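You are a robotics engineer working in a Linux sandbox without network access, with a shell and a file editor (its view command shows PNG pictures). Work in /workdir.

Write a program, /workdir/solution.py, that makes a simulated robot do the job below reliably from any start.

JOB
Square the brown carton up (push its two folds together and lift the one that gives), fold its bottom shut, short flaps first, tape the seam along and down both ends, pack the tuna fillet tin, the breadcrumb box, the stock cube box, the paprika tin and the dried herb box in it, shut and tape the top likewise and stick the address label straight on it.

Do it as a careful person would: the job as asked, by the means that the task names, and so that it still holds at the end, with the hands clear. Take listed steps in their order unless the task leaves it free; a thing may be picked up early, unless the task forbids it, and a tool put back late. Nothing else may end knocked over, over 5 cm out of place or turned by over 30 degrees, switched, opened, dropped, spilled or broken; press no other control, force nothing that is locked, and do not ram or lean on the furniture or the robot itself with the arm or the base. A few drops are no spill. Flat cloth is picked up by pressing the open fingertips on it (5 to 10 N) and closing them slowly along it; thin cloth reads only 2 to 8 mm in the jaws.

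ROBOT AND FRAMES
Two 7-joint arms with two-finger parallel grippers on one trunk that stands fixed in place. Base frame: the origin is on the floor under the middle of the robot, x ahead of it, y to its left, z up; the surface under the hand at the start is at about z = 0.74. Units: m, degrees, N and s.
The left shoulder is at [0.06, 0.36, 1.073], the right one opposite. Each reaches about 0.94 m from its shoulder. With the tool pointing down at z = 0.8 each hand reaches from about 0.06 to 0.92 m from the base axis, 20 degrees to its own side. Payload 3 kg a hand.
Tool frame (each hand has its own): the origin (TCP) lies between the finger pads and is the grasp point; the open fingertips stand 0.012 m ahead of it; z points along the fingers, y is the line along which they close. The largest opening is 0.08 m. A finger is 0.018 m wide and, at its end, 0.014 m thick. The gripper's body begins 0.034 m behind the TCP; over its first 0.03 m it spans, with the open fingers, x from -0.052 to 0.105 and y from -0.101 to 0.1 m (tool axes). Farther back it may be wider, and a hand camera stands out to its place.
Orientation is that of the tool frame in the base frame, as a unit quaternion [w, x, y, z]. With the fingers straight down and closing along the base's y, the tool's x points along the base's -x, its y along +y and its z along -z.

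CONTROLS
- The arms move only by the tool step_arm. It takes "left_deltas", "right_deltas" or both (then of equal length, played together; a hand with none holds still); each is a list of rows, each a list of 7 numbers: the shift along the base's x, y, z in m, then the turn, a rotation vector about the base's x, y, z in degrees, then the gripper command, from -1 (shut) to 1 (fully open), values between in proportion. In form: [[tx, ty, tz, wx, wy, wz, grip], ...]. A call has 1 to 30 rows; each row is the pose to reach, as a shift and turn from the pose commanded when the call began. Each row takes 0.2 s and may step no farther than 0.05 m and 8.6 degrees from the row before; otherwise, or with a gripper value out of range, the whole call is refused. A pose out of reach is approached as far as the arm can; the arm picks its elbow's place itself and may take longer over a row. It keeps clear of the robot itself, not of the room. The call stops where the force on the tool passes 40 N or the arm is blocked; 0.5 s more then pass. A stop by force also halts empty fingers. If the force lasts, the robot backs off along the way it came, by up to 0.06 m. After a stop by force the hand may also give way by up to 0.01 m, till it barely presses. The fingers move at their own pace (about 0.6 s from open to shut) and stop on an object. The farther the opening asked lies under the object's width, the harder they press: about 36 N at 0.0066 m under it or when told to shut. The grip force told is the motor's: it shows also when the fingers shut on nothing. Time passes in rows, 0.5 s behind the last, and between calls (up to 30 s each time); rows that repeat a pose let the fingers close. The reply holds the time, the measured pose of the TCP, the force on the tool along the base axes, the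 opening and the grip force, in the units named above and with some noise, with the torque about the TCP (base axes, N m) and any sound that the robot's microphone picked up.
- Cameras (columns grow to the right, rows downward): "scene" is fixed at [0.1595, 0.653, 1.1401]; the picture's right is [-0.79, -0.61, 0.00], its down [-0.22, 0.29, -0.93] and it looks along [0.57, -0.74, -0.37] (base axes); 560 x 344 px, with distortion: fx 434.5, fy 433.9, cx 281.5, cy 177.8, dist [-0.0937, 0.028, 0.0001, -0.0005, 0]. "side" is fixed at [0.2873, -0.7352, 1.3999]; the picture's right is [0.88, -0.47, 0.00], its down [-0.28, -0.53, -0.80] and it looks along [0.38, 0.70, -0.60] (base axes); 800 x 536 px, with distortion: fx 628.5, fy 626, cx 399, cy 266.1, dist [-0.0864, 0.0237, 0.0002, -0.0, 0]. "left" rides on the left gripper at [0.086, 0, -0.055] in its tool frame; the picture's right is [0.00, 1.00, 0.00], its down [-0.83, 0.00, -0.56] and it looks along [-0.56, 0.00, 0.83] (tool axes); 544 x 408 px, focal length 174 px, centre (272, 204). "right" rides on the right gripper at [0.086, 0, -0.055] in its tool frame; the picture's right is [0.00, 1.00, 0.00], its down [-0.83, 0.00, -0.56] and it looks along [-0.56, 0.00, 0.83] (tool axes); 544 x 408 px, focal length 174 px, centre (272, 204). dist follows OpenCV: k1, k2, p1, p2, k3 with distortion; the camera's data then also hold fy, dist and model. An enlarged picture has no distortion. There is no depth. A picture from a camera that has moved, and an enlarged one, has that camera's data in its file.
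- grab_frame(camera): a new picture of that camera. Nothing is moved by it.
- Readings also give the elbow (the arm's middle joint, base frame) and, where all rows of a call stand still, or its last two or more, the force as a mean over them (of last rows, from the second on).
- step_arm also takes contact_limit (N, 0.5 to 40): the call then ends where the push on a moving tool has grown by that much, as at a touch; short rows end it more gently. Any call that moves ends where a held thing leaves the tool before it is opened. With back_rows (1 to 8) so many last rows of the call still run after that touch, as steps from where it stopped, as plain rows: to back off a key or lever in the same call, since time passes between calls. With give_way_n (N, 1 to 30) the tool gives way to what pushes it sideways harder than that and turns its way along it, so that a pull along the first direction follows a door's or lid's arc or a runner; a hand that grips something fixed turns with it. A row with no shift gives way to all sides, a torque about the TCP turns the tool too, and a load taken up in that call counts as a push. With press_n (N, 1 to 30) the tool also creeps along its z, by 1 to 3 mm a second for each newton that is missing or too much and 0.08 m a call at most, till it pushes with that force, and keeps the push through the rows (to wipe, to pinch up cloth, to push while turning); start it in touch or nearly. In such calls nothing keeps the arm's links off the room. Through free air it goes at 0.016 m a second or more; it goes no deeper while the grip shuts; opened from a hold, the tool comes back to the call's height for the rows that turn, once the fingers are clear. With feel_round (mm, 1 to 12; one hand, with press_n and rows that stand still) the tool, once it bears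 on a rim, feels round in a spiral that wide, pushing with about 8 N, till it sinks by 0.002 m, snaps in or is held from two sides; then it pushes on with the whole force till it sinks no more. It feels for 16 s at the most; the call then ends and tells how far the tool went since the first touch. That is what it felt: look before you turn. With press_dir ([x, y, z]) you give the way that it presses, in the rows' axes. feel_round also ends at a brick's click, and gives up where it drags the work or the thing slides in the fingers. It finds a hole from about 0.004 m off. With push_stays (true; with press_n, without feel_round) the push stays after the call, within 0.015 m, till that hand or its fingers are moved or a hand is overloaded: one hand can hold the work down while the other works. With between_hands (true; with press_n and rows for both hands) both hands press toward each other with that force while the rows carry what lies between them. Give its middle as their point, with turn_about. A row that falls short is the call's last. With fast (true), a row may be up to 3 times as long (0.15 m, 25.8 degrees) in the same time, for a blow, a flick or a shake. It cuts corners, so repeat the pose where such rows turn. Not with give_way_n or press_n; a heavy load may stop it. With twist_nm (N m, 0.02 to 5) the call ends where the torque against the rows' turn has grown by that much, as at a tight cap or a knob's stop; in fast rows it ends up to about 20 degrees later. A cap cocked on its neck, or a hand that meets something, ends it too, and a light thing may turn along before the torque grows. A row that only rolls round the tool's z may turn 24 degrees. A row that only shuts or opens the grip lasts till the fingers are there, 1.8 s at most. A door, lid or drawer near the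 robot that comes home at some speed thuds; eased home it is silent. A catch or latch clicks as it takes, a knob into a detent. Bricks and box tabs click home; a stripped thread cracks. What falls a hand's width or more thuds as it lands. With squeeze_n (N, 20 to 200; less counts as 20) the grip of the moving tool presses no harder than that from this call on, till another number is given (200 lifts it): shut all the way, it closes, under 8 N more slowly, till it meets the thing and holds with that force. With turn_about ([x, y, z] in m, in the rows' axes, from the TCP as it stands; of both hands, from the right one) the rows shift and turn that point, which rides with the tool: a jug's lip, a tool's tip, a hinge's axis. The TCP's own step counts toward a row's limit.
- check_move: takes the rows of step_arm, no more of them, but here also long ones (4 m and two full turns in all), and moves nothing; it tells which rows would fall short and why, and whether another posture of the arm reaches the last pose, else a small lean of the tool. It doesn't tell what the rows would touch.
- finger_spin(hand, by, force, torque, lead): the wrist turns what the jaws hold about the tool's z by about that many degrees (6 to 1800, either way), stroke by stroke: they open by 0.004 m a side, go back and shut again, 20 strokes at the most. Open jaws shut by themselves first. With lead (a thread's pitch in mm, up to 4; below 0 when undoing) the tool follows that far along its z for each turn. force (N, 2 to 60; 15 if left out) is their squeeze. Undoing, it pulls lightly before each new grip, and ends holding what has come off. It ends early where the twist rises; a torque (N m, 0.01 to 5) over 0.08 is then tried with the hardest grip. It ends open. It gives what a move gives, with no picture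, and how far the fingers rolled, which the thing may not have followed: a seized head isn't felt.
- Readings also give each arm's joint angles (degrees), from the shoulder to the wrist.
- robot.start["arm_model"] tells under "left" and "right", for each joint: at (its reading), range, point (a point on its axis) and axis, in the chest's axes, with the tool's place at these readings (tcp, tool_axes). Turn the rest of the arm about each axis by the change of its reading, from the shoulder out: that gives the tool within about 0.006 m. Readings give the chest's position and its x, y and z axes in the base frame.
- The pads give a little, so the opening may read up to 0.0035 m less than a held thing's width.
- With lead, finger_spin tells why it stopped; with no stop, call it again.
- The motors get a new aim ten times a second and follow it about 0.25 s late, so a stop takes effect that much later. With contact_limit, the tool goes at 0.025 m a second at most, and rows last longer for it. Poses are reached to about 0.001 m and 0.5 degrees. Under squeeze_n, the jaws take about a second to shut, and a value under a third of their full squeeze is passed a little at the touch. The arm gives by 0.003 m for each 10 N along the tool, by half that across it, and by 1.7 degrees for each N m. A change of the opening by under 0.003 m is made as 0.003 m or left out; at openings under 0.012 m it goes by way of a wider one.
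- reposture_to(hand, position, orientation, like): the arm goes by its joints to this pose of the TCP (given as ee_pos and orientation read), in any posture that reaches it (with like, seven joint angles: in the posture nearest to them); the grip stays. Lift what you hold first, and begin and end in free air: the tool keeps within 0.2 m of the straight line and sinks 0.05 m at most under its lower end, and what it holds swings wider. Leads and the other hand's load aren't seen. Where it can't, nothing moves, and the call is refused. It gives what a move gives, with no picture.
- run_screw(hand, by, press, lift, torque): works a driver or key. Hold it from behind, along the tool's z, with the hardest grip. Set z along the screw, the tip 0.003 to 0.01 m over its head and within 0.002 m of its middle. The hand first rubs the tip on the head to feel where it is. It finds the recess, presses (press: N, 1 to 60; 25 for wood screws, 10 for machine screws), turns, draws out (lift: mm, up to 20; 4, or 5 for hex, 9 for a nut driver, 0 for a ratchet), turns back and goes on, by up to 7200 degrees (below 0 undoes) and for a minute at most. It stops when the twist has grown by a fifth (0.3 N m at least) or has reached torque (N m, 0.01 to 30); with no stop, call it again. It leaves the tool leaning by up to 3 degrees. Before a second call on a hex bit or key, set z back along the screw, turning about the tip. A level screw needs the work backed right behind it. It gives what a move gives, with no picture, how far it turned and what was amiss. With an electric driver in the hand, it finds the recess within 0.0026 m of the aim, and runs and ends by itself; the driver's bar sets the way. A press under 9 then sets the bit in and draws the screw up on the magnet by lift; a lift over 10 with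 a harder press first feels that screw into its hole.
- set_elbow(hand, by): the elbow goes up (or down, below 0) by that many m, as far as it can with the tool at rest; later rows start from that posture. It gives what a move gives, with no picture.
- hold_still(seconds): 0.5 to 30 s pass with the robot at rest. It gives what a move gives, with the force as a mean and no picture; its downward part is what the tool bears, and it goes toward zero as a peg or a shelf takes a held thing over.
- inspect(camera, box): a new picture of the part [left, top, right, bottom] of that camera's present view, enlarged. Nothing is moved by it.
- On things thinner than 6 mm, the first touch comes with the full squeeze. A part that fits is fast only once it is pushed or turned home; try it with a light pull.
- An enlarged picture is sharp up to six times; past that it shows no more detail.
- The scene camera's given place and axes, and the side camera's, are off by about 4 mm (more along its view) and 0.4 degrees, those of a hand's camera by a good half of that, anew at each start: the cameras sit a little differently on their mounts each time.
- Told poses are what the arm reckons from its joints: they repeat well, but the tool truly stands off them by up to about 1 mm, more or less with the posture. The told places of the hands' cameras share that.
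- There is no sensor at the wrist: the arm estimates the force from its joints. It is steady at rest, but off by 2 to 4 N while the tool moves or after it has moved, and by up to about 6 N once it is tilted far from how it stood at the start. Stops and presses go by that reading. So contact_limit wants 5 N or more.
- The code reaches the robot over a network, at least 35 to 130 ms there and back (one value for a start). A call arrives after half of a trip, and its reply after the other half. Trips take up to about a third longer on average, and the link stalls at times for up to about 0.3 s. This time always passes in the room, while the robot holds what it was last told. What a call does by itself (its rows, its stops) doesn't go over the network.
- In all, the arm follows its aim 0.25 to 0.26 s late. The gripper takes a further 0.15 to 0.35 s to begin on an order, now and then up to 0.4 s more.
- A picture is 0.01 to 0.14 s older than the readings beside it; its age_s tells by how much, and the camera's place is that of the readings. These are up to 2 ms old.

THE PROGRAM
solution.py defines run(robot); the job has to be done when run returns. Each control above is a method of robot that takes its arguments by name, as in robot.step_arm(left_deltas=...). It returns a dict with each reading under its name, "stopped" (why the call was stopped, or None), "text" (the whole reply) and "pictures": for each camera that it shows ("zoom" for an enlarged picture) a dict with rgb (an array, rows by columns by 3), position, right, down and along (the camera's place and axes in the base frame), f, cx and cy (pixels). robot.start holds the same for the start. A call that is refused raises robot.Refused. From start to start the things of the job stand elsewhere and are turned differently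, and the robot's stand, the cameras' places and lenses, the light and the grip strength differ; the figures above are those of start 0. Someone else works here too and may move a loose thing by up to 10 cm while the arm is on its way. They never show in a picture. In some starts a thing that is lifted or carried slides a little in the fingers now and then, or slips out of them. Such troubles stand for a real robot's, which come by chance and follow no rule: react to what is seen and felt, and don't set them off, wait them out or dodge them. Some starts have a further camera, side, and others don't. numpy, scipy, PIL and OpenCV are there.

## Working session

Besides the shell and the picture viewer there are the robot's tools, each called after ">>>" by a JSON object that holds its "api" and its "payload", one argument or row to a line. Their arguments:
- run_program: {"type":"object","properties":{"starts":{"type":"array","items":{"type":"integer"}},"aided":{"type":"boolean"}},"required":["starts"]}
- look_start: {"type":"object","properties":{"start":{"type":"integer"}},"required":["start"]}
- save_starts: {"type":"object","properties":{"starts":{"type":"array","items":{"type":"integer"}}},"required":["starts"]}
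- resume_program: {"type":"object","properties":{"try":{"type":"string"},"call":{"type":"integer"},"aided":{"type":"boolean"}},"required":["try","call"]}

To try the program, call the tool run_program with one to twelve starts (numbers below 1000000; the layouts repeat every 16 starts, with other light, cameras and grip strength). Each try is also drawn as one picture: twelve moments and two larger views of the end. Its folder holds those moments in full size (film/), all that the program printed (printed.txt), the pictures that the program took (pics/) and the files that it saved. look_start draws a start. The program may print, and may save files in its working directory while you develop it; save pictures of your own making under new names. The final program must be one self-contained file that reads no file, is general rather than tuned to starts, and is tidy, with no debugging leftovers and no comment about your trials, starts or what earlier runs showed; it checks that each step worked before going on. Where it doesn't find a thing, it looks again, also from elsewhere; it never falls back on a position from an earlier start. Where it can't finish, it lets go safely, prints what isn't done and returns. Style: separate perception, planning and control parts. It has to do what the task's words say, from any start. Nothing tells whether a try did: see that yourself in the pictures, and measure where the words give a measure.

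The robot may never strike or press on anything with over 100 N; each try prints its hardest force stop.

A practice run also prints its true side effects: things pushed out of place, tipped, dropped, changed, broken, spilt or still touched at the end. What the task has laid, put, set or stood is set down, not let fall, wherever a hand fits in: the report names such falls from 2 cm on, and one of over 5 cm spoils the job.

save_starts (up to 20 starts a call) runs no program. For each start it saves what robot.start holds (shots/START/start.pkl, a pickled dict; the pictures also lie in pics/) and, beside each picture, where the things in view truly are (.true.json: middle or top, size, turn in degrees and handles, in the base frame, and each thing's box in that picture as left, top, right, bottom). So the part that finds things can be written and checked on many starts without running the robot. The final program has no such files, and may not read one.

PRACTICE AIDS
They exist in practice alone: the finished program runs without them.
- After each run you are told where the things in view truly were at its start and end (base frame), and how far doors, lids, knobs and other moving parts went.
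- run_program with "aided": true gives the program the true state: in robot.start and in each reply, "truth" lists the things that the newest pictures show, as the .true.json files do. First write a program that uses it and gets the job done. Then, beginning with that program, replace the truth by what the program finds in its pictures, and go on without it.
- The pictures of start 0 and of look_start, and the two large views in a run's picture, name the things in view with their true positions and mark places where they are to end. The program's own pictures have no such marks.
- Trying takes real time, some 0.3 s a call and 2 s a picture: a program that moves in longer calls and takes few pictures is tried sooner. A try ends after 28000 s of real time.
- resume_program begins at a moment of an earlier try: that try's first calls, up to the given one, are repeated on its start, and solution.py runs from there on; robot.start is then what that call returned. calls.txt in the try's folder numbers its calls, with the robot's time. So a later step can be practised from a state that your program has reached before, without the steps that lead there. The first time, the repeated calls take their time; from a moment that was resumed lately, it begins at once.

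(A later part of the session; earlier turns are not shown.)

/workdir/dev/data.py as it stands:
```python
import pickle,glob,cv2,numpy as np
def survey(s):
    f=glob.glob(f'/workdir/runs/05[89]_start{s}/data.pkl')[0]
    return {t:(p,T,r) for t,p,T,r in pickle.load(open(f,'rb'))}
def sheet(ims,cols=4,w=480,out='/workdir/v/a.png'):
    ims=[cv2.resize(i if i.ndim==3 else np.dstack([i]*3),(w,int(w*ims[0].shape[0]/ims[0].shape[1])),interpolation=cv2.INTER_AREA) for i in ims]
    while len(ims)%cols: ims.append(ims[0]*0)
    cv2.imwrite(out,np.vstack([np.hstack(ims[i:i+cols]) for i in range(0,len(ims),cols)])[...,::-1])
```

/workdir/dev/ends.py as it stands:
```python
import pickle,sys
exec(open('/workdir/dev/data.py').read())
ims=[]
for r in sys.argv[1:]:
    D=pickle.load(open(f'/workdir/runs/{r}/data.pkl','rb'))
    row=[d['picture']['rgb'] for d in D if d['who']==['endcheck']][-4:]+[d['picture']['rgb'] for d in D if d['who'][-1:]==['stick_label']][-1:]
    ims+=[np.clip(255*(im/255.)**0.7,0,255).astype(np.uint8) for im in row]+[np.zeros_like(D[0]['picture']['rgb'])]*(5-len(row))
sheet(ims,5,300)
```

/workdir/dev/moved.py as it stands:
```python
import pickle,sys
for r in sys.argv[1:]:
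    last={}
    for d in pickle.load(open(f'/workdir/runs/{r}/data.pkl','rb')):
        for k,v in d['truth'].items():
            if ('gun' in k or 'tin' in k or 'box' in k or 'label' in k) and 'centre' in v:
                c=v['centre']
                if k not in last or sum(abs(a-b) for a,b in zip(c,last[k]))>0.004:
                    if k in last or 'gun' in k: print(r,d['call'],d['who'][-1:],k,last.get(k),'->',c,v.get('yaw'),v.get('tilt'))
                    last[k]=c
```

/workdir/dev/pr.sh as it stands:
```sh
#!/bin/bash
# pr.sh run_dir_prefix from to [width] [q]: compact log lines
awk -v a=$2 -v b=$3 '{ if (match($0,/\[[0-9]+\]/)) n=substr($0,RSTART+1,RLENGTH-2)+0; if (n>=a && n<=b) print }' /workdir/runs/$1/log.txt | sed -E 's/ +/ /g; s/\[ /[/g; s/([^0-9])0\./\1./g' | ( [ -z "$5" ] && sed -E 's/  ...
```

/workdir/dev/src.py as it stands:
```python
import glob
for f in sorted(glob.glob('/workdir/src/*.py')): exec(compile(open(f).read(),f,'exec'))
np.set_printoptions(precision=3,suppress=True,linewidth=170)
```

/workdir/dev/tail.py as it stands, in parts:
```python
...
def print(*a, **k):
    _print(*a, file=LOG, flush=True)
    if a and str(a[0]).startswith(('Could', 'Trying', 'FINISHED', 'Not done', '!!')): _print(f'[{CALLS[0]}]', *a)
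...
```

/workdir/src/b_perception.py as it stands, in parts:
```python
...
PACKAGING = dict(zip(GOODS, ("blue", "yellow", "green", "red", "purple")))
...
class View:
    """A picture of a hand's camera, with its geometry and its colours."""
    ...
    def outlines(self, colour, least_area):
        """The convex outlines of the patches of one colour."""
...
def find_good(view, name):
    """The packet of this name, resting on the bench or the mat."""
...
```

>>> {"api": "run_program", "payload": {
  "starts": [11,14,3,6],
  "aided": true
}}

```text
start 11: the program ran to its end; ended at 1025 s after 487 calls; force stops 0; side effects: none; picture: runs/078_start11/film.png
truly, at the start (base frame, m): brown carton middle [0.675, -0.288, 0.744], turned -69.0 degrees; tuna fillet tin middle [0.668, 0.066, 0.753], turned -104.0 degrees; brown carton inside top [0.638, -0.302, 0.82], turned -69.0 degrees; breadcrumb box middle [0.868, 0.083, 0.756], turned -29.0 degrees; stock cube box middle [0.564, -0.014, 0.752], turned -113.0 degrees; paprika tin middle [0.662, -0.07, 0.755], turned -114.0 degrees; dried herb box middle [0.753, -0.055, 0.753], turned -115.0 degrees; address label middle [0.842, -0.043, 0.815], turned -90.0 degrees; brown carton left bottom flap middle [0.587, -0.284, 0.75], turned to 0.0 degrees (shut 90.0, open 0.0); brown carton front bottom flap middle [0.596, -0.318, 0.744], turned to 0.0 degrees (shut 90.0, open 0.0); brown carton left wall middle [0.662, -0.255, 0.75], turned to 2.0 degrees (shut 90.0, open 0.0); brown carton back bottom flap middle [0.65, -0.458, 0.753], turned to 0.0 degrees (shut 90.0, open 0.0); brown carton right bottom flap middle [0.666, -0.489, 0.746], turned to -0.0 degrees (shut 90.0, open 0.0);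 brown carton left top flap middle [0.737, -0.226, 0.75], turned to 0.0 degrees (shut 90.0, open 0.0); brown carton back wall middle [0.728, -0.428, 0.753], turned to 178.0 degrees (shut 90.0, open 0.0); brown carton front top flap middle [0.753, -0.258, 0.744], turned to 0.0 degrees (shut 90.0, open 0.0)
truly, at the end (base frame, m): brown carton middle [0.633, -0.241, 0.789], turned 2.0 degrees; tuna fillet tin middle [0.685, -0.316, 0.763], turned -179.0 degrees; brown carton inside top [0.635, -0.318, 0.75], turned 2.0 degrees; breadcrumb box middle [0.579, -0.319, 0.765], turned -178.0 degrees; stock cube box middle [0.633, -0.368, 0.757], turned -179.0 degrees; paprika tin middle [0.636, -0.323, 0.794], turned -89.0 degrees; dried herb box middle [0.632, -0.263, 0.758], turned -179.0 degrees; address label middle [0.632, -0.281, 0.837], turned -87.0 degrees; stepped side middle [0.735, 0.46, 0.835], turned 0.0 degrees; red tape gun middle [0.767, -0.673, 0.769], turned 18.0 degrees; brown carton back top flap middle [0.631, -0.356, 0.835], turned to 90.0 degrees (shut 90.0, open 0.0); brown carton back wall middle [0.632, -0.395, 0.789], turned to 87.7 degrees (shut 90.0, open 0.0); stepped side middle [0.735, 0.415, 0.835], turned 0.0 degrees; brown carton left top flap middle [0.559, -0.322, 0.831], turned to 89.9 degrees (shut 90.0, open 0.0); red plug middle [0.575, -0.825, 0.746], turned -90.0 degrees; brown carton right top flap middle [0.706, -0.314, 0.831], turned to 89.9 degrees (shut 90.0, open 0.0)
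truly, parts that move: brown carton left bottom flap turns from 90 (shut) to 0 (open) degrees: 0 at the start, 0 to 118.6 on the way, 89.7 at the end; brown carton front bottom flap turns from 90 (shut) to 0 (open) degrees: 0 at the start, -87.8 to 90.3 on the way, 90 at the end; brown carton left wall turns from 90 (shut) to 0 (open) degrees: 2 at the start, 2 to 135 on the way, 92.3 at the end; brown carton back bottom flap turns from 90 (shut) to 0 (open) degrees: 0 at the start, -86.8 to 90.3 on the way, 90 at the end; brown carton right bottom flap turns from 90 (shut) to 0 (open) degrees: -0 at the start, -0 to 118.9 on the way, 89.7 at the end; brown carton left top flap turns from 90 (shut) to 0 (open) degrees: 0 at the start, 0 to 117.7 on the way, 89.9 at the end; brown carton back wall turns from 90 (shut) to 0 (open) degrees: 178 at the start, 45 to 178 on the way, 87.7 at the end; brown carton front top flap turns from 90 (shut) to 0 (open) degrees: 0 at the start, -158.3 to 90.3 on the way, 90.3 at the end
[487] FINISHED 487

start 14: the program ran to its end; ended at 1130 s after 520 calls; force stops 0; side effects: none; picture: runs/078_start14/film.png
truly, at the start (base frame, m): brown carton middle [0.692, -0.336, 0.744], turned -90.0 degrees; tuna fillet tin middle [0.591, 0.018, 0.753], turned -126.0 degrees; brown carton inside top [0.652, -0.336, 0.82], turned -90.0 degrees; breadcrumb box middle [0.708, 0.046, 0.756], turned -103.0 degrees; stock cube box middle [0.546, -0.128, 0.752], turned -86.0 degrees; paprika tin middle [0.61, -0.102, 0.755], turned 83.0 degrees; dried herb box middle [0.75, -0.07, 0.753], turned -74.0 degrees; address label middle [0.838, -0.078, 0.815], turned -103.0 degrees; brown carton back bottom flap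 middle [0.609, -0.486, 0.753], turned to 0.0 degrees (shut 90.0, open 0.0); brown carton right bottom flap middle [0.613, -0.521, 0.746], turned to -0.0 degrees (shut 90.0, open 0.0); brown carton front bottom flap middle [0.608, -0.336, 0.744], turned to 0.0 degrees (shut 90.0, open 0.0); brown carton left bottom flap middle [0.612, -0.301, 0.75], turned to 0.0 degrees (shut 90.0, open 0.0); brown carton back wall middle [0.692, -0.486, 0.753], turned to 178.0 degrees (shut 90.0, open 0.0); brown carton right wall middle [0.693, -0.521, 0.746], turned to 2.0 degrees (shut 90.0, open 0.0); brown carton left wall middle [0.692, -0.301, 0.75], turned to 2.0 degrees (shut 90.0, open 0.0); stepped side middle [0.735, 0.41, 0.835], turned 0.0 degrees
truly, at the end (base frame, m): brown carton middle [0.633, -0.234, 0.789], turned 1.0 degrees; tuna fillet tin middle [0.687, -0.311, 0.763], turned -179.0 degrees; brown carton inside top [0.635, -0.311, 0.75], turned 1.0 degrees; breadcrumb box middle [0.582, -0.313, 0.765], turned 1.0 degrees; stock cube box middle [0.636, -0.365, 0.757], turned 1.0 degrees; paprika tin middle [0.642, -0.32, 0.794], turned 91.0 degrees; dried herb box middle [0.634, -0.262, 0.758], turned 1.0 degrees; address label middle [0.635, -0.28, 0.837], turned -89.0 degrees; red tape gun middle [0.708, -0.735, 0.769], turned 2.0 degrees; brown carton back top flap middle [0.635, -0.35, 0.835], turned to 90.0 degrees (shut 90.0, open 0.0); brown carton back wall middle [0.635, -0.388, 0.789], turned to 89.6 degrees (shut 90.0, open 0.0); stepped side middle [0.735, 0.41, 0.835], turned 0.0 degrees; stepped side middle [0.735, 0.365, 0.835], turned 0.0 degrees; brown carton left top flap middle [0.561, -0.313, 0.831], turned to 90.0 degrees (shut 90.0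, open 0.0); brown carton right top flap middle [0.708, -0.309, 0.831], turned to 90.0 degrees (shut 90.0, open 0.0); red plug middle [0.576, -0.875, 0.746], turned -90.0 degrees
truly, parts that move: brown carton back bottom flap turns from 90 (shut) to 0 (open) degrees: 0 at the start, -87.1 to 90.3 on the way, 90 at the end; brown carton right bottom flap turns from 90 (shut) to 0 (open) degrees: -0 at the start, -0 to 119 on the way, 89.7 at the end; brown carton front bottom flap turns from 90 (shut) to 0 (open) degrees: 0 at the start, -88.3 to 90.3 on the way, 90 at the end; brown carton left bottom flap turns from 90 (shut) to 0 (open) degrees: 0 at the start, 0 to 119.2 on the way, 89.7 at the end; brown carton back wall turns from 90 (shut) to 0 (open) degrees: 178 at the start, 45 to 178 on the way, 89.6 at the end; brown carton right wall turns from 90 (shut) to 0 (open) degrees: 2 at the start, 2 to 135 on the way, 90.4 at the end; brown carton left wall turns from 90 (shut) to 0 (open) degrees: 2 at the start, 2 to 90.5 on the way, 90.4 at the end; brown carton back top flap turns from 90 (shut) to 0 (open) degrees: 0 at the start, -159.3 to 90.3 on the way, 90 at the end
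[287] Could not pack the stock cube box: it does not stay in the fingers.
[520] FINISHED 520

start 3: the program ran to its end; ended at 1019 s after 480 calls; force stops 0; side effects: none; picture: runs/078_start3/film.png
truly, at the start (base frame, m): brown carton middle [0.683, -0.232, 0.744], turned -100.0 degrees; tuna fillet tin middle [0.588, 0.155, 0.753], turned 34.0 degrees; brown carton inside top [0.644, -0.225, 0.82], turned -100.0 degrees; breadcrumb box middle [0.712, 0.149, 0.756], turned -67.0 degrees; stock cube box middle [0.562, 0.043, 0.752], turned -84.0 degrees; paprika tin middle [0.717, 0.021, 0.755], turned -124.0 degrees; dried herb box middle [0.882, -0.127, 0.754], turned -59.0 degrees; address label middle [0.85, 0.066, 0.815], turned -77.0 degrees; slim sweet corn tuna can middle [0.688, 0.263, 0.768], turned -65.0 degrees; slim hot pepper tuna can middle [0.605, 0.263, 0.768], turned -65.0 degrees; slim sweet pepper tuna can middle [0.771, 0.263, 0.768], turned -125.0 degrees; brown carton back bottom flap middle [0.575, -0.365, 0.753], turned to 0.0 degrees (shut 90.0, open 0.0); slim sweet pepper tuna can middle [0.688, 0.345, 0.768], turned -45.0 degrees; slim sweet corn tuna can middle [0.605, 0.345, 0.768], turned -125.0 degrees; brown carton right bottom flap middle [0.572, -0.401, 0.746], turned to -0.0 degrees (shut 90.0, open 0.0); brown carton front bottom flap middle [0.6, -0.218, 0.744], turned to 0.0 degrees (shut 90.0, open 0.0)
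truly, at the end (base frame, m): brown carton middle [0.633, -0.22, 0.789], turned 1.0 degrees; tuna fillet tin middle [0.687, -0.297, 0.763], turned 1.0 degrees; brown carton inside top [0.634, -0.296, 0.75], turned 1.0 degrees; breadcrumb box middle [0.577, -0.299, 0.765], turned 1.0 degrees; stock cube box middle [0.634, -0.349, 0.757], turned 0.0 degrees; paprika tin middle [0.639, -0.307, 0.794], turned -89.0 degrees; dried herb box middle [0.633, -0.243, 0.758], turned 1.0 degrees; address label middle [0.638, -0.263, 0.837], turned -89.0 degrees; stepped side middle [0.735, 0.51, 0.835], turned 0.0 degrees; red tape gun middle [0.764, -0.639, 0.769], turned 17.0 degrees; stepped side middle [0.735, 0.465, 0.835], turned 0.0 degrees; header sign middle [0.735, 0.42, 0.778], turned -180.0 degrees; red plug middle [0.576, -0.775, 0.746], turned -90.0 degrees; brown carton back top flap middle [0.634, -0.335, 0.835], turned to 90.0 degrees (shut 90.0, open 0.0); panel rest middle [0.735, 0.465, 0.75], turned -90.0 degrees; brown carton back wall middle [0.635, -0.373, 0.789], turned to 89.7 degrees (shut 90.0, open 0.0)
truly, parts that move: brown carton back bottom flap turns from 90 (shut) to 0 (open) degrees: 0 at the start, -87.6 to 90.3 on the way, 90 at the end; brown carton right bottom flap turns from 90 (shut) to 0 (open) degrees: -0 at the start, -0 to 119.2 on the way, 89.7 at the end; brown carton front bottom flap turns from 90 (shut) to 0 (open) degrees: 0 at the start, -88.4 to 90.3 on the way, 90 at the end; brown carton back wall turns from 90 (shut) to 0 (open) degrees: 178 at the start, 45 to 178 on the way, 89.7 at the end; brown carton left bottom flap turns from 90 (shut) to 0 (open) degrees: 0 at the start, 0 to 119.8 on the way, 89.7 at the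 end; brown carton right wall turns from 90 (shut) to 0 (open) degrees: 2 at the start, 2 to 135 on the way, 90.3 at the end; brown carton left wall turns from 90 (shut) to 0 (open) degrees: 2 at the start, 2 to 90.4 on the way, 90.3 at the end; brown carton right top flap turns from 90 (shut) to 0 (open) degrees: -0 at the start, -1.4 to 120.2 on the way, 89.9 at the end
[480] FINISHED 480

start 6: the program ran to its end; ended at 1370 s after 607 calls; force stops 15, the hardest at 60 N; side effects: none; picture: runs/078_start6/film.png
truly, at the start (base frame, m): brown carton middle [0.659, -0.235, 0.744], turned -106.0 degrees; tuna fillet tin middle [0.569, 0.104, 0.753], turned -80.0 degrees; brown carton inside top [0.621, -0.224, 0.82], turned -106.0 degrees; breadcrumb box middle [0.697, 0.166, 0.756], turned -19.0 degrees; stock cube box middle [0.537, -0.009, 0.752], turned -64.0 degrees; paprika tin middle [0.761, -0.068, 0.757], turned -178.0 degrees; dried herb box middle [0.68, 0.047, 0.753], turned 168.0 degrees; address label middle [0.83, 0.069, 0.815], turned -78.0 degrees; brown carton back bottom flap middle [0.538, -0.356, 0.753], turned to 0.0 degrees (shut 90.0, open 0.0); brown carton right bottom flap middle [0.532, -0.391, 0.746], turned to -0.0 degrees (shut 90.0, open 0.0); slim hot pepper tuna can middle [0.605, 0.263, 0.768], turned -65.0 degrees; slim sweet corn tuna can middle [0.688, 0.263, 0.768], turned -65.0 degrees; brown carton front bottom flap middle [0.578, -0.212, 0.744], turned to 0.0 degrees (shut 90.0, open 0.0); brown carton back wall middle [0.619, -0.379, 0.753], turned to 178.0 degrees (shut 90.0, open 0.0); slim sweet corn tuna can middle [0.605, 0.345, 0.768], turned -125.0 degrees; brown carton left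 bottom flap middle [0.591, -0.179, 0.75], turned to 0.0 degrees (shut 90.0, open 0.0)
truly, at the end (base frame, m): brown carton middle [0.661, -0.222, 0.79], turned -1.0 degrees; tuna fillet tin middle [0.705, -0.298, 0.763], turned 0.0 degrees; brown carton inside top [0.66, -0.298, 0.75], turned -1.0 degrees; breadcrumb box middle [0.601, -0.298, 0.765], turned 180.0 degrees; stock cube box middle [0.654, -0.349, 0.757], turned 0.0 degrees; paprika tin middle [0.659, -0.308, 0.794], turned -91.0 degrees; dried herb box middle [0.655, -0.139, 0.755], turned 180.0 degrees; address label middle [0.83, 0.069, 0.815], turned -78.0 degrees; brown carton front top flap middle [0.661, -0.184, 0.839], turned to -84.0 degrees (shut 90.0, open 0.0); brown carton right top flap middle [0.769, -0.3, 0.869], turned to 0.0 degrees (shut 90.0, open 0.0); brown carton left top flap middle [0.544, -0.298, 0.869], turned to -1.5 degrees (shut 90.0, open 0.0); brown carton right wall middle [0.769, -0.3, 0.789], turned to 91.9 degrees (shut 90.0, open 0.0); brown carton back top flap middle [0.654, -0.413, 0.838], turned to -85.8 degrees (shut 90.0, open 0.0); brown carton front bottom flap middle [0.66, -0.26, 0.744], turned to 90.0 degrees (shut 90.0, open 0.0); red tape gun middle [0.739, -0.615, 0.769], turned 6.0 degrees; brown carton right bottom flap middle [0.731, -0.298, 0.748], turned to 89.7 degrees (shut 90.0, open 0.0)
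truly, parts that move: brown carton back bottom flap turns from 90 (shut) to 0 (open) degrees: 0 at the start, -87.7 to 90.3 on the way, 89.9 at the end; brown carton right bottom flap turns from 90 (shut) to 0 (open) degrees: -0 at the start, -0 to 120.7 on the way, 89.7 at the end; brown carton front bottom flap turns from 90 (shut) to 0 (open) degrees: 0 at the start, -88.3 to 90.3 on the way, 90 at the end; brown carton back wall turns from 90 (shut) to 0 (open) degrees: 178 at the start, 45 to 178 on the way, 88.1 at the end; brown carton left bottom flap turns from 90 (shut) to 0 (open) degrees: 0 at the start, 0 to 119.3 on the way, 89.7 at the end; brown carton left wall turns from 90 (shut) to 0 (open) degrees: 2 at the start, 2 to 92.1 on the way, 91.9 at the end; brown carton right wall turns from 90 (shut) to 0 (open) degrees: 2 at the start, 2 to 135 on the way, 91.9 at the end; brown carton back top flap turns from 90 (shut) to 0 (open) degrees: 0 at the start, -163.6 to 5.1 on the way, -85.8 at the end
ight hand): the force on the tool passed its limit at 46 N (the readings are from after the stop); the commanded pose is now the measured one.
[398] Trying again: stopped in row 7 (right hand): the force on the tool passed its limit at 45 N (the readings are from after the stop); the commanded pose is now the measured one.
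[416] Trying again: stopped in row 7 (right hand): the force on the tool passed its limit at 52 N (the readings are from after the stop); the commanded pose is now the measured one.
[434] Trying again: stopped in row 7 (right hand): the force on the tool passed its limit at 58 N (the readings are from after the stop); the commanded pose is now the measured one.
[452] Trying again: stopped in row 7 (right hand): the force on the tool passed its limit at 50 N (the readings are from after the stop); the commanded pose is now the measured one.
[470] Trying again: stopped in row 7 (right hand): the force on the tool passed its limit at 51 N (the readings are from after the stop); the commanded pose is now the measured one.
[476] Could not pack the dried herb box: it does not stay in the fingers.
[495] Trying again: stopped in row 7 (right hand): the force on the tool passed its limit at 46 N (the readings are from after the stop); the commanded pose is now the measured one.
[513] Trying again: stopped in row 7 (right hand): the force on the tool passed its limit at 55 N (the readings are from after the stop); the commanded pose is now the measured one.
[531] Trying again: stopped in row 7 (right hand): the force on the tool passed its limit at 58 N (the readings are from after the stop); the commanded pose is now the measured one.
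[532] Could not pack the dried herb box: stopped in row 12 (right hand): the held thing left the tool; the commanded pose is now the measured one.
[550] Trying again: stopped in row 4 (right hand): the held thing left the tool; the commanded pose is now the measured one.
[563] Trying again: stopped in row 7 (right hand): the force on the tool passed its limit at 57 N (the readings are from after the stop); the commanded pose is now the measured one.
[581] Trying again: stopped in row 7 (right hand): the force on the tool passed its limit at 45 N (the readings are from after the stop); the commanded pose is now the measured one.
[599] Trying again: stopped in row 3 (right hand): the held thing left the tool; the commanded pose is now the measured one.
[604] Could not pack the dried herb box: a pose was out of reach.
```

```bash
cd /workdir; dev/pr.sh 078_start6 296 384 150 q; python dev/moved.py 078_start6 | grep -v look_at_seat | cut -c1-150
```

```text
 lies_in [296] True
== 11 pack the dried herb box [296] t=642.9 real 671
 [297] pack R p[.64 -.62 1.08] F[0 0 -1] o77 g0 q15,20,-45,97,15,69,-74 
 [298] search L p[.68 .07 1.05] F[-1 0 1] o80 g0 q26,25,-2,86,0,68,25 
 [300] close_in L p[.64 .62 1.08] F[0 0 1] o80 g0 q-10,15,-16,98,4,68,-67 
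 [301] close_in R p[.686 .045 .875] F[0 -1 -1] o51 g0 q53,52,-29,74,26,60,31 
 [303] pick R p[.687 .048 .791] F[-2 0 -1] o51 g0 q50,61,-26,71,28,54,32 
 [304] pick R p[.686 .047 .765] F[-1 -2 -2] o51 g0 q50,63,-25,70,28,53,32 
 [305] pick R p[.687 .048 .765] F[-1 0 -1] o34 g35 q50,63,-25,70,28,53,32 
 [306] pick R p[.687 .047 .845] F[0 0 -2] o34 g34 q52,56,-28,73,28,58,32 
 [307] put R p[.636 -.085 .9 ] F[0 1 -2] o34 g35 q55,32,-32,106,22,48,10 
 [308] put R p[.643 -.244 .849] F[0 -1 3] o34 g34 q41,31,-31,117,27,39,-10 stopped in row 7 (right hand): the force on the tool passed its limit at 46
Trying again: stopped in row 7 (right hand): the force on the tool passed its limit at 46 N (the readings are from after the stop); the commanded pose
 [309] put R p[.685 .048 .899] F[-1 -1 0] o34 g34 q53,51,-29,73,24,63,33 
 [310] put R p[.687 .049 .781] F[-2 0 0] o34 g35 q50,61,-24,71,27,53,32 
 [311] put R p[.687 .049 .769] F[-1 -3 4] o34 g35 q49,63,-24,70,27,53,32 
 [312] put R p[.687 .049 .769] F[0 -2 -2] o46 g0 q49,63,-24,70,27,53,32 
 [313] put R p[.687 .049 .875] F[-1 0 -4] o46 g0 q51,52,-26,73,23,60,34 
 [314] transfer R p[.688 .048 .975] F[-2 0 -1] o46 g0 q51,45,-27,70,20,69,35 
 [315] pack R p[.64 -.62 1.08] F[0 0 -3] o46 g0 q14,20,-44,97,15,69,-74 
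 [316] search L p[.68 .07 1.049] F[0 1 2] o80 g0 q24,25,1,86,-1,68,26 
 [318] close_in L p[.639 .621 1.08 ] F[1 0 0] o80 g0 q-12,15,-13,98,3,67,-66 
 [319] close_in R p[.687 .05 .876] F[0 0 -1] o50 g0 q52,53,-28,73,25,60,33 
 [321] pick R p[.688 .051 .791] F[0 -1 -1] o50 g0 q50,61,-25,70,26,54,33 
 [322] pick R p[.688 .051 .765] F[-1 -1 -1] o50 g0 q49,64,-24,69,27,53,33 
 [323] pick R p[.688 .051 .765] F[-1 -1 -1] o34 g34 q49,64,-24,69,27,53,33 
 [324] pick R p[.688 .051 .845] F[0 -2 -1] o34 g35 q52,56,-27,72,26,58,33 
 [325] put R p[.636 -.084 .9 ] F[-1 0 -1] o34 g35 q53,31,-30,106,21,48,11 
 [326] put R p[.644 -.244 .848] F[0 -2 4] o34 g35 q40,30,-29,117,27,38,-10 stopped in row 7 (right hand): the force on the tool passed its limit at 44
Trying again: stopped in row 7 (right hand): the force on the tool passed its limit at 44 N (the readings are from after the stop); the commanded pose
 [327] put R p[.686 .051 .899] F[0 0 -2] o34 g35 q52,51,-28,72,24,63,34 
 [328] put R p[.688 .051 .78 ] F[0 -1 -3] o34 g34 q49,62,-23,69,25,54,33 
 [329] put R p[.689 .051 .769] F[-1 -2 4] o34 g35 q48,63,-23,68,26,54,33 
 [330] put R p[.689 .051 .769] F[-1 0 -2] o46 g0 q48,63,-23,68,26,54,33 
 [331] put R p[.688 .05 .875] F[-1 -1 -2] o46 g0 q50,52,-25,72,22,60,34 
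 [332] transfer R p[.689 .05 .975] F[0 -1 -2] o46 g0 q50,46,-26,68,19,70,36 
 [333] pack R p[.641 -.62 1.08 ] F[-1 -1 0] o46 g0 q13,20,-43,97,14,69,-73 
 [334] search L p[.679 .071 1.049] F[1 2 1] o80 g0 q22,25,4,86,-2,69,26 
 [336] close_in L p[.639 .621 1.079] F[0 1 0] o80 g0 q-14,15,-12,98,3,67,-66 
 [337] close_in R p[.69 .051 .876] F[0 -1 -2] o50 g0 q50,53,-25,71,22,61,35 
 [339] pick R p[.69 .054 .79 ] F[0 -1 -1] o50 g0 q49,62,-24,68,25,55,33 
 [340] pick R p[.69 .053 .765] F[1 0 0] o50 g0 q48,64,-23,67,25,54,34 
 [341] pick R p[.69 .053 .765] F[1 -1 0] o35 g35 q48,64,-23,67,25,54,34 
 [342] pick R p[.69 .053 .845] F[-1 -1 -2] o35 g35 q49,56,-24,70,23,59,34 
 [343] put R p[.637 -.084 .9 ] F[-1 -1 -2] o35 g35 q53,31,-30,106,20,48,12 
 [344] put R p[.645 -.244 .849] F[4 -2 3] o35 g34 q39,30,-28,117,25,38,-8 stopped in row 7 (right hand): the force on the tool passed its limit at 60 
Trying again: stopped in row 7 (right hand): the force on the tool passed its limit at 60 N (the readings are from after the stop); the commanded pose
 [345] put R p[.688 .053 .899] F[-2 -1 -1] o35 g34 q50,51,-25,71,21,63,35 
 [346] put R p[.689 .053 .782] F[-1 1 -1] o35 g35 q49,62,-23,69,25,54,34 
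 [347] put R p[.69 .053 .766] F[-1 -1 0] o35 g35 q48,64,-22,68,25,53,34 
 [348] put R p[.69 .053 .766] F[-2 -1 0] o46 g0 q48,64,-22,68,25,53,34 
 [349] put R p[.69 .053 .876] F[0 0 -2] o46 g0 q51,53,-26,71,24,61,34 
 [350] transfer R p[.689 .052 .976] F[0 -2 -1] o46 g0 q51,46,-27,68,20,70,36 
 [351] pack R p[.64 -.62 1.081] F[-1 -1 -2] o46 g0 q14,20,-44,97,15,69,-74 
 [352] search L p[.68 .071 1.048] F[0 0 1] o80 g0 q21,26,5,86,-2,69,27 
 [354] close_in L p[.639 .621 1.079] F[0 1 1] o80 g0 q-15,15,-10,98,2,67,-66 
 [355] close_in R p[.687 .054 .876] F[-2 -1 -2] o50 g0 q51,53,-26,72,24,61,32 
 [357] pick R p[.689 .056 .791] F[0 0 -1] o50 g0 q49,61,-23,69,25,55,32 
 [358] pick R p[.689 .056 .765] F[-1 -1 -1] o50 g0 q48,64,-22,68,25,53,32 
 [359] pick R p[.689 .056 .766] F[-1 -1 0] o34 g35 q48,64,-22,68,25,53,32 
 [360] pick R p[.688 .056 .845] F[-2 0 -3] o34 g35 q51,56,-26,71,25,59,32 
 [361] put R p[.635 -.084 .9 ] F[-1 0 -2] o34 g35 q53,31,-30,107,20,48,11 
 [362] put R p[.643 -.245 .849] F[-1 -2 5] o34 g35 q40,30,-29,117,26,38,-9 stopped in row 7 (right hand): the force on the tool passed its limit at 44
Trying again: stopped in row 7 (right hand): the force on the tool passed its limit at 44 N (the readings are from after the stop); the commanded pose
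 [363] put R p[.687 .056 .899] F[-1 -2 -2] o34 g35 q50,51,-26,71,22,63,33 
 [364] put R p[.688 .055 .781] F[0 -1 -1] o34 g35 q49,62,-24,69,26,54,32 
 [365] put R p[.688 .055 .766] F[-1 -1 1] o34 g35 q49,64,-23,68,26,53,32 
 [366] put R p[.688 .055 .766] F[-1 -1 0] o46 g0 q49,64,-23,68,26,53,32 
 [367] put R p[.688 .054 .875] F[0 0 -1] o46 g0 q50,53,-25,71,23,60,33 
 [368] transfer R p[.689 .055 .975] F[-1 0 -2] o46 g0 q51,47,-28,67,22,71,34 
 [369] pack R p[.64 -.621 1.079] F[-2 -1 -1] o46 g0 q15,20,-45,97,16,69,-74 
 [370] search L p[.679 .071 1.049] F[-1 1 0] o80 g0 q20,25,6,87,-3,69,27 
 [372] close_in L p[.639 .622 1.078] F[1 -1 0] o80 g0 q-16,15,-9,98,2,67,-66 
 [373] close_in R p[.688 .055 .875] F[0 0 -2] o50 g0 q52,53,-27,71,24,61,32 
 [375] pick R p[.69 .056 .791] F[-1 -2 -1] o50 g0 q49,62,-24,68,26,55,32 
 [376] pick R p[.689 .056 .766] F[0 0 0] o50 g0 q49,64,-23,67,26,53,32 
 [377] pick R p[.689 .056 .766] F[0 1 0] o34 g35 q49,64,-23,67,26,53,32 
 [378] pick R p[.689 .056 .845] F[-1 -1 -2] o34 g34 q51,56,-26,70,25,59,32 
 [379] put R p[.636 -.084 .9 ] F[-1 0 -2] o34 g35 q54,31,-31,106,21,48,11 
 [380] put R p[.643 -.245 .849] F[-1 -2 4] o34 g35 q40,30,-30,117,26,38,-9 stopped in row 7 (right hand): the force on the tool passed its limit at 46
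Trying again: stopped in row 7 (right hand): the force on the tool passed its limit at 46 N (the readings are from after the stop); the commanded pose
 [381] put R p[.688 .058 .9 ] F[0 0 -2] o34 g34 q50,52,-26,70,22,63,33 
 [382] put R p[.689 .056 .78 ] F[-2 -2 -1] o34 g34 q49,63,-24,68,26,54,32 
 [383] put R p[.689 .056 .766] F[0 -1 0] o34 g35 q49,64,-23,67,26,53,32 
 [384] put R p[.689 .056 .765] F[0 -1 -1] o46 g0 q49,64,-23,67,26,53,32 
078_start6 8 ['search'] red tape gun None -> [0.739, -0.618, 0.769] 4.0 0
078_start6 204 ['search'] red tape gun [0.632, -0.462, 1.148] -> [0.739, -0.615, 0.769] 6.0 0
078_start6 219 ['shows_inside'] tuna fillet tin [0.569, 0.104, 0.753] -> [0.686, -0.294, 0.763] 2.0 0
078_start6 236 ['search'] breadcrumb box [0.697, 0.166, 0.756] -> [0.567, 0.144, 0.756] 0.0 0
078_start6 251 ['shows_inside'] breadcrumb box [0.567, 0.144, 0.756] -> [0.582, -0.297, 0.765] -178.0 0
078_start6 268 ['shows_inside'] stock cube box [0.537, -0.009, 0.752] -> [0.637, -0.345, 0.757] 2.0 0
078_start6 282 ['search'] paprika tin [0.761, -0.068, 0.757] -> [0.786, -0.069, 0.757] -178.0 4
078_start6 296 ['shows_inside'] paprika tin [0.786, -0.069, 0.757] -> [0.64, -0.305, 0.794] -88.0 9
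078_start6 317 ['search'] dried herb box [0.68, 0.047, 0.753] -> [0.681, 0.05, 0.753] 168.0 0
078_start6 335 ['search'] stock cube box [0.637, -0.345, 0.757] -> [0.64, -0.346, 0.757] 2.0 0
078_start6 335 ['search'] paprika tin [0.64, -0.305, 0.794] -> [0.643, -0.306, 0.794] -88.0 9
078_start6 353 ['search'] dried herb box [0.681, 0.05, 0.753] -> [0.682, 0.054, 0.753] 170.0 0
078_start6 371 ['search'] tuna fillet tin [0.686, -0.294, 0.763] -> [0.69, -0.295, 0.763] 2.0 0
078_start6 371 ['search'] breadcrumb box [0.582, -0.297, 0.765] -> [0.586, -0.297, 0.765] -179.0 0
078_start6 389 ['search'] stock cube box [0.64, -0.346, 0.757] -> [0.643, -0.347, 0.757] 1.0 0
078_start6 389 ['search'] paprika tin [0.643, -0.306, 0.794] -> [0.647, -0.306, 0.794] -89.0 9
078_start6 407 ['search'] tuna fillet tin [0.69, -0.295, 0.763] -> [0.693, -0.296, 0.763] 1.0 0
078_start6 407 ['search'] breadcrumb box [0.586, -0.297, 0.765] -> [0.589, -0.298, 0.765] -179.0 0
078_start6 407 ['search'] dried herb box [0.682, 0.054, 0.753] -> [0.683, 0.059, 0.753] 170.0 0
078_start6 443 ['search'] tuna fillet tin [0.693, -0.296, 0.763] -> [0.696, -0.297, 0.763] 1.0 0
078_start6 443 ['search'] stock cube box [0.643, -0.347, 0.757] -> [0.646, -0.348, 0.757] 1.0 0
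078_start6 443 ['search'] paprika tin [0.647, -0.306, 0.794] -> [0.651, -0.307, 0.794] -90.0 9
078_start6 443 ['search'] dried herb box [0.683, 0.059, 0.753] -> [0.683, 0.063, 0.753] 173.0 0
078_start6 461 ['search'] breadcrumb box [0.589, -0.298, 0.765] -> [0.594, -0.298, 0.765] -180.0 0
078_start6 481 ['locate'] tuna fillet tin [0.696, -0.297, 0.763] -> [0.699, -0.298, 0.763] 1.0 0
078_start6 481 ['locate'] stock cube box [0.646, -0.348, 0.757] -> [0.65, -0.349, 0.757] 1.0 0
078_start6 481 ['locate'] paprika tin [0.651, -0.307, 0.794] -> [0.654, -0.308, 0.794] -90.0 9
078_start6 481 ['locate'] dried herb box [0.683, 0.063, 0.753] -> [0.685, 0.067, 0.753] 173.0 0
078_start6 537 ['locate'] tuna fillet tin [0.699, -0.298, 0.763] -> [0.702, -0.297, 0.763] 1.0 0
078_start6 537 ['locate'] breadcrumb box [0.594, -0.298, 0.765] -> [0.598, -0.297, 0.765] 180.0 0
078_start6 537 ['locate'] dried herb box [0.685, 0.067, 0.753] -> [0.681, 0.058, 0.753] 175.0 0
078_start6 554 ['search'] dried herb box [0.681, 0.058, 0.753] -> [0.683, 0.061, 0.753] 177.0 0
078_start6 590 ['search'] tuna fillet tin [0.702, -0.297, 0.763] -> [0.705, -0.298, 0.763] 0.0 0
078_start6 590 ['search'] breadcrumb box [0.598, -0.297, 0.765] -> [0.601, -0.298, 0.765] 180.0 0
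078_start6 590 ['search'] stock cube box [0.65, -0.349, 0.757] -> [0.654, -0.349, 0.757] 0.0 0
078_start6 590 ['search'] paprika tin [0.654, -0.308, 0.794] -> [0.659, -0.308, 0.794] -91.0 9
078_start6 590 ['search'] dried herb box [0.683, 0.061, 0.753] -> [0.683, 0.065, 0.753] 177.0 0
078_start6 603 ['search'] dried herb box [0.683, 0.065, 0.753] -> [0.655, -0.139, 0.755] 180.0 0
```

```bash
cd /workdir; dev/pr.sh 078_start6 524 556 170; echo ...;  dev/pr.sh 078_start6 592 607 170; echo; dev/pr.sh 078_start14 236 300 130
```

```text
 [524] close_in R p[.691 .071 .876] F[-2 0 -1] o50 g0 
 [526] pick R p[.694 .073 .791] F[-2 -1 -1] o50 g0 
 [527] pick R p[.694 .073 .765] F[-2 -2 -2] o50 g0 
 [528] pick R p[.694 .073 .765] F[-2 -2 -2] o34 g35 
 [529] pick R p[.694 .072 .845] F[0 0 -1] o34 g35 
 [530] put R p[.655 -.088 .9 ] F[-1 -2 -1] o34 g35 
 [531] put R p[.66 -.247 .849] F[2 -3 3] o34 g35 stopped in row 7 (right hand): the force on the tool passed its limit at 58 N (the reading
Trying again: stopped in row 7 (right hand): the force on the tool passed its limit at 58 N (the readings are from after the stop); the commanded pose is now the measured
 [532] put R p[.692 .073 .899] F[-1 -2 -2] o0 g20 heard: thud stopped in row 12 (right hand): the held thing left the tool; the commanded pose is now th
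Could not pack the dried herb box: stopped in row 12 (right hand): the held thing left the tool; the commanded pose is now the measured one.
 [533] let_go R p[.692 .073 .999] F[-1 0 -3] o0 g20 
 [534] let_go L p[.638 .622 1.075] F[-1 1 0] o80 g0 
 [535] let_go R p[.64 -.62 1.08] F[1 -2 -3] o0 g20 
 [536] locate L p[.648 -.126 1.106] F[0 0 0] o80 g0 R p[.651 -.468 1.11 ] F[-1 -1 -1] o80 g0 
 [539] locate L p[.648 -.028 1.105] F[0 0 1] o80 g0 
 LOCATE [539] seen (.6525,-.2977) yaw -.0 skew 87.9 flaps [0 -84 -1 -86] s.39 | true (.6540,-.2980) yaw .0 skew 88.1 flaps [0 -84 -2 -86]
 [540] pack R p[.64 -.62 1.08] F[1 -1 -1] o80 g0 
 [541] search L p[.678 .072 1.045] F[0 -1 1] o80 g0 
 [543] close_in L p[.638 .622 1.075] F[0 0 2] o80 g0 
 [544] close_in R p[.687 .058 .875] F[0 0 -1] o50 g0 
 [546] pick R p[.689 .061 .791] F[-1 -1 -1] o50 g0 
 [547] pick R p[.688 .06 .765] F[-1 -2 -2] o50 g0 
 [548] pick R p[.688 .06 .765] F[-1 -2 -2] o34 g35 
 [549] pick R p[.689 .06 .845] F[1 -1 -1] o34 g35 
 [550] put R p[.68 .02 .9 ] F[0 -2 -1] o0 g19 heard: thud stopped in row 4 (right hand): the held thing left the tool; the commanded pose is now the
Trying again: stopped in row 4 (right hand): the held thing left the tool; the commanded pose is now the measured one.
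 [551] transfer R p[.68 .02 .999] F[-1 -1 -2] o0 g19 
 [552] pack R p[.64 -.62 1.08] F[-1 -1 -2] o0 g19 
 [553] search L p[.678 .072 1.045] F[-2 0 1] o80 g0 
 [555] close_in L p[.637 .621 1.075] F[0 0 1] o80 g0 
 [556] close_in R p[.688 .062 .875] F[0 -1 0] o50 g0 
...
 [592] close_in R p[.689 .064 .875] F[-1 -2 -2] o50 g0 
 [594] pick R p[.689 .066 .791] F[-1 0 -1] o50 g0 
 [595] pick R p[.689 .067 .765] F[-1 0 -1] o50 g0 
 [596] pick R p[.689 .067 .765] F[-1 0 -1] o34 g35 
 [597] pick R p[.689 .067 .845] F[0 0 -2] o34 g35 
 [598] put R p[.659 -.088 .9 ] F[0 -1 -1] o34 g35 
 [599] put R p[.659 -.2 .901] F[-1 0 -1] o0 g27 heard: thud stopped in row 3 (right hand): the held thing left the tool; the commanded pose is now the
Trying again: stopped in row 3 (right hand): the held thing left the tool; the commanded pose is now the measured one.
 [600] transfer R p[.658 -.201 1.001] F[-1 -1 -2] o0 g27 
 [601] pack R p[.64 -.62 1.08] F[0 1 -2] o0 g27 
 [602] search L p[.678 .071 1.045] F[-1 1 2] o80 g0 
 [604] shows_inside L p[.699 -.103 1. ] F[0 0 1] o80 g0 left hand out of reach, approached as far as the arm can: row 6 (row 6: the arm is stretched; short by .01 m and .
Could not pack the dried herb box: a pose was out of reach.
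 [605] let_go L p[.698 -.103 1.007] F[0 2 1] o80 g0 left hand out of reach, approached as far as the arm can: row 1 (row 1: the arm is stretched; short by .008 m and .0 d
 [606] let_go L p[.697 -.101 1.018] F[-1 -1 1] o80 g0 left hand out of reach, approached as far as the arm can: row 1 (row 1: the arm is stretched; short by .011 m and .0
 [607] let_go R p[.64 -.62 1.08] F[2 -2 -1] o0 g27 


 [236] shows_inside R p[.567 -.315 .957] F[2 0 -1] o62 g0 
 lies_in [237] True
== 9 pack the stock cube box [237] t=491.9 real 530
 [238] pack R p[.64 -.62 1.081] F[1 0 0] o62 g0 
 [239] search L p[.68 -.032 1.049] F[1 -1 0] o80 g0 
 [241] close_in L p[.547 -.063 .868] F[2 -1 0] o0 g20 
 [243] pack R p[.64 -.62 1.081] F[0 0 1] o62 g0 
 [244] search L p[.68 -.03 1.05] F[2 0 1] o80 g0 
 [246] close_in L p[.548 -.064 .868] F[1 -1 0] o0 g20 
 [248] pack R p[.64 -.62 1.081] F[1 0 1] o62 g0 
 [249] search L p[.68 -.031 1.049] F[1 0 1] o79 g0 
 [251] close_in L p[.548 -.064 .868] F[1 0 0] o0 g20 
 [253] pack R p[.64 -.62 1.081] F[1 0 1] o62 g0 
 [254] search L p[.68 -.03 1.05] F[2 0 0] o80 g0 
 [256] close_in L p[.547 -.064 .868] F[0 0 0] o0 g19 
 [258] pack R p[.64 -.62 1.081] F[0 0 0] o62 g0 
 [259] search L p[.68 -.031 1.049] F[1 0 -1] o80 g0 
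 [261] close_in L p[.547 -.063 .867] F[1 -1 -1] o0 g19 
 [263] pack R p[.64 -.62 1.081] F[0 0 1] o62 g0 
 [264] search L p[.68 -.031 1.05 ] F[2 0 0] o80 g0 
 [266] close_in L p[.547 -.064 .868] F[1 0 0] o0 g18 
 [268] pack R p[.64 -.62 1.081] F[2 0 1] o62 g0 
 [269] search L p[.68 -.03 1.05] F[1 0 0] o80 g0 
 [271] close_in L p[.549 -.064 .868] F[2 0 1] o0 g19 
 [273] pack R p[.64 -.62 1.081] F[1 -1 0] o62 g0 
 [274] search L p[.68 -.03 1.05] F[0 -1 0] o80 g0 
 [276] close_in L p[.549 -.064 .868] F[0 -1 -1] o0 g19 
 [278] pack R p[.64 -.62 1.081] F[0 0 1] o62 g0 
 [279] search L p[.68 -.031 1.049] F[2 -1 0] o80 g0 
 [281] close_in L p[.548 -.064 .869] F[0 -1 0] o0 g20 
 [283] pack R p[.64 -.62 1.081] F[1 0 1] o62 g0 
 [284] search L p[.68 -.03 1.05] F[0 0 -1] o80 g0 
 [286] close_in L p[.547 -.063 .868] F[1 0 -1] o0 g16 
Could not pack the stock cube box: it does not stay in the fingers.
 [288] let_go L p[.546 -.023 .956] F[1 -2 0] o0 g16 
 [289] let_go L p[.64 .621 1.08 ] F[1 -1 -2] o0 g15 
 [290] let_go L p[.64 .62 1.08] F[1 0 -2] o0 g16 
 [291] let_go R p[.64 -.62 1.081] F[1 0 1] o62 g0 
 [292] locate L p[.642 -.144 1.111] F[0 1 0] o80 g0 R p[.642 -.485 1.111] F[1 0 0] o80 g0 
 [295] locate L p[.642 -.045 1.109] F[2 -1 -1] o80 g0 
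 LOCATE [295] seen (.6422,-.3154) yaw .3 skew 89.5 flaps [1 -85 0 -83] s.47 | true (.6410,-.3140) yaw .0 skew 90.4 flaps [0 -86 0 
 [296] pack R p[.64 -.62 1.081] F[1 -1 0] o80 g0 
 [297] search L p[.68 -.032 1.05 ] F[2 -1 2] o80 g0 
 [299] close_in L p[.548 -.064 .869] F[0 0 -1] o0 g20 
```

```bash
cd /workdir; cat > dev/t_a.py <<'E'
import pickle,sys
exec(open('/workdir/dev/src.py').read())
exec(open('/workdir/dev/data.py').read())
np.set_printoptions(precision=4,suppress=True)
ims=[]
for r,calls,name in (('078_start14',(240,242,247,300),'stock cube box'),('078_start6',(554,603),'dried herb box')):
  for d in pickle.load(open(f'/workdir/runs/{r}/data.pkl','rb')):
    if d['call'] in calls:
        v=View(d['picture'],d['gains'],d['mount']); b=find_good(v,name)
        t=d['truth'].get(name); print(r,d['call'],b,t and (t['centre'],t['yaw']))
        im=d['picture']['rgb'].copy()
        for o in v.outlines(PACKAGING[name],60): cv2.polylines(im,[o.astype(np.int32)],True,(255,0,255),1)
        ims.append(im)
sheet(ims,3,500)
E
python dev/t_a.py; dev/pr.sh 078_start14 299 345 130 | grep -v "pack R\|search"
```

```text
078_start14 240 Box(centre=array([ 0.548, -0.128,  0.752]), yaw=np.float64(-83.91065018593585), size=(0.068, 0.034, 0.024)) ([0.546, -0.128, 0.752], -86.0)
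078_start14 242 Box(centre=array([ 0.5481, -0.1478,  0.752 ]), yaw=np.float64(-84.64468326842396), size=(0.068, 0.034, 0.024)) ([0.546, -0.128, 0.752], -86.0)
078_start14 247 Box(centre=array([ 0.5478, -0.1472,  0.752 ]), yaw=np.float64(-84.77662696196232), size=(0.068, 0.034, 0.024)) ([0.546, -0.128, 0.752], -86.0)
078_start14 300 Box(centre=array([ 0.5463, -0.1322,  0.752 ]), yaw=np.float64(-84.51078964055804), size=(0.068, 0.034, 0.024)) ([0.546, -0.128, 0.752], -86.0)
078_start6 554 Box(centre=array([0.6817, 0.0615, 0.753 ]), yaw=np.float64(-2.7888627642757995), size=(0.06, 0.036, 0.026)) ([0.683, 0.061, 0.753], 177.0)
078_start6 603 Box(centre=array([ 0.6553, -0.1411,  0.753 ]), yaw=np.float64(-2.8445844481986198), size=(0.06, 0.036, 0.026)) ([0.655, -0.139, 0.755], 180.0)
 [299] close_in L p[.548 -.064 .869] F[0 0 -1] o0 g20 
 [301] drag L p[.546 -.132 .783] F[2 -1 0] o0 g20 
 [302] drag L p[.547 -.132 .779] F[0 1 6] o0 g20 
 [303] drag L p[.548 -.051 .779] F[2 -4 6] o0 g20 
 [304] drag L p[.548 .011 .867] F[2 0 0] o0 g19 
 [308] close_in L p[.64 .62 1.08] F[0 0 0] o80 g0 
 [309] close_in R p[.549 -.044 .874] F[0 0 0] o80 g0 
 [311] pick R p[.549 -.046 .788] F[0 0 2] o80 g0 
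 [312] pick R p[.549 -.046 .764] F[1 0 1] o80 g0 
 [313] pick R p[.549 -.046 .764] F[0 0 2] o68 g25 
 [314] pick R p[.549 -.046 .844] F[0 0 0] o68 g24 
 [315] put R p[.642 -.206 .901] F[0 0 0] o68 g25 
 [316] put R p[.642 -.367 .821] F[0 0 0] o68 g24 
 [317] put R p[.642 -.367 .805] F[1 0 1] o68 g25 
 [318] put R p[.642 -.367 .805] F[1 0 1] o78 g0 
 [319] put R p[.642 -.366 .915] F[2 -1 0] o78 g0 
 [320] shows_inside R p[.641 -.24 .957] F[1 0 1] o78 g0 
 lies_in [321] True
== 10 pack the paprika tin [321] t=709.7 real 729
 [325] close_in L p[.64 .62 1.08] F[3 -1 0] o80 g0 
 [326] close_in R p[.611 -.094 .88 ] F[0 0 1] o56 g0 
 [328] pick R p[.61 -.097 .795] F[0 0 2] o56 g0 
 [329] pick R p[.61 -.097 .769] F[1 0 1] o56 g0 
 [330] pick R p[.61 -.097 .769] F[1 0 1] o41 g25 
 [331] pick R p[.61 -.097 .85 ] F[1 0 0] o41 g25 
 [332] put R p[.641 -.159 .901] F[1 0 0] o41 g25 
 [333] put R p[.642 -.32 .827] F[0 1 1] o41 g25 
 [334] put R p[.643 -.32 .811] F[0 0 0] o41 g25 
 [335] put R p[.643 -.32 .811] F[0 0 1] o52 g0 
 [336] put R p[.642 -.32 .922] F[0 0 0] o52 g0 
 [337] shows_inside R p[.642 -.391 .957] F[1 0 0] o52 g0 
 lies_in [338] True
== 11 pack the dried herb box [338] t=744.9 real 754
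 [342] close_in L p[.716 -.019 .872] F[2 0 -2] o0 g17 
 [344] drag L p[.76 -.066 .787] F[1 -1 -2] o0 g17 
 [345] drag L p[.761 -.066 .783] F[1 0 6] o0 g16 
```

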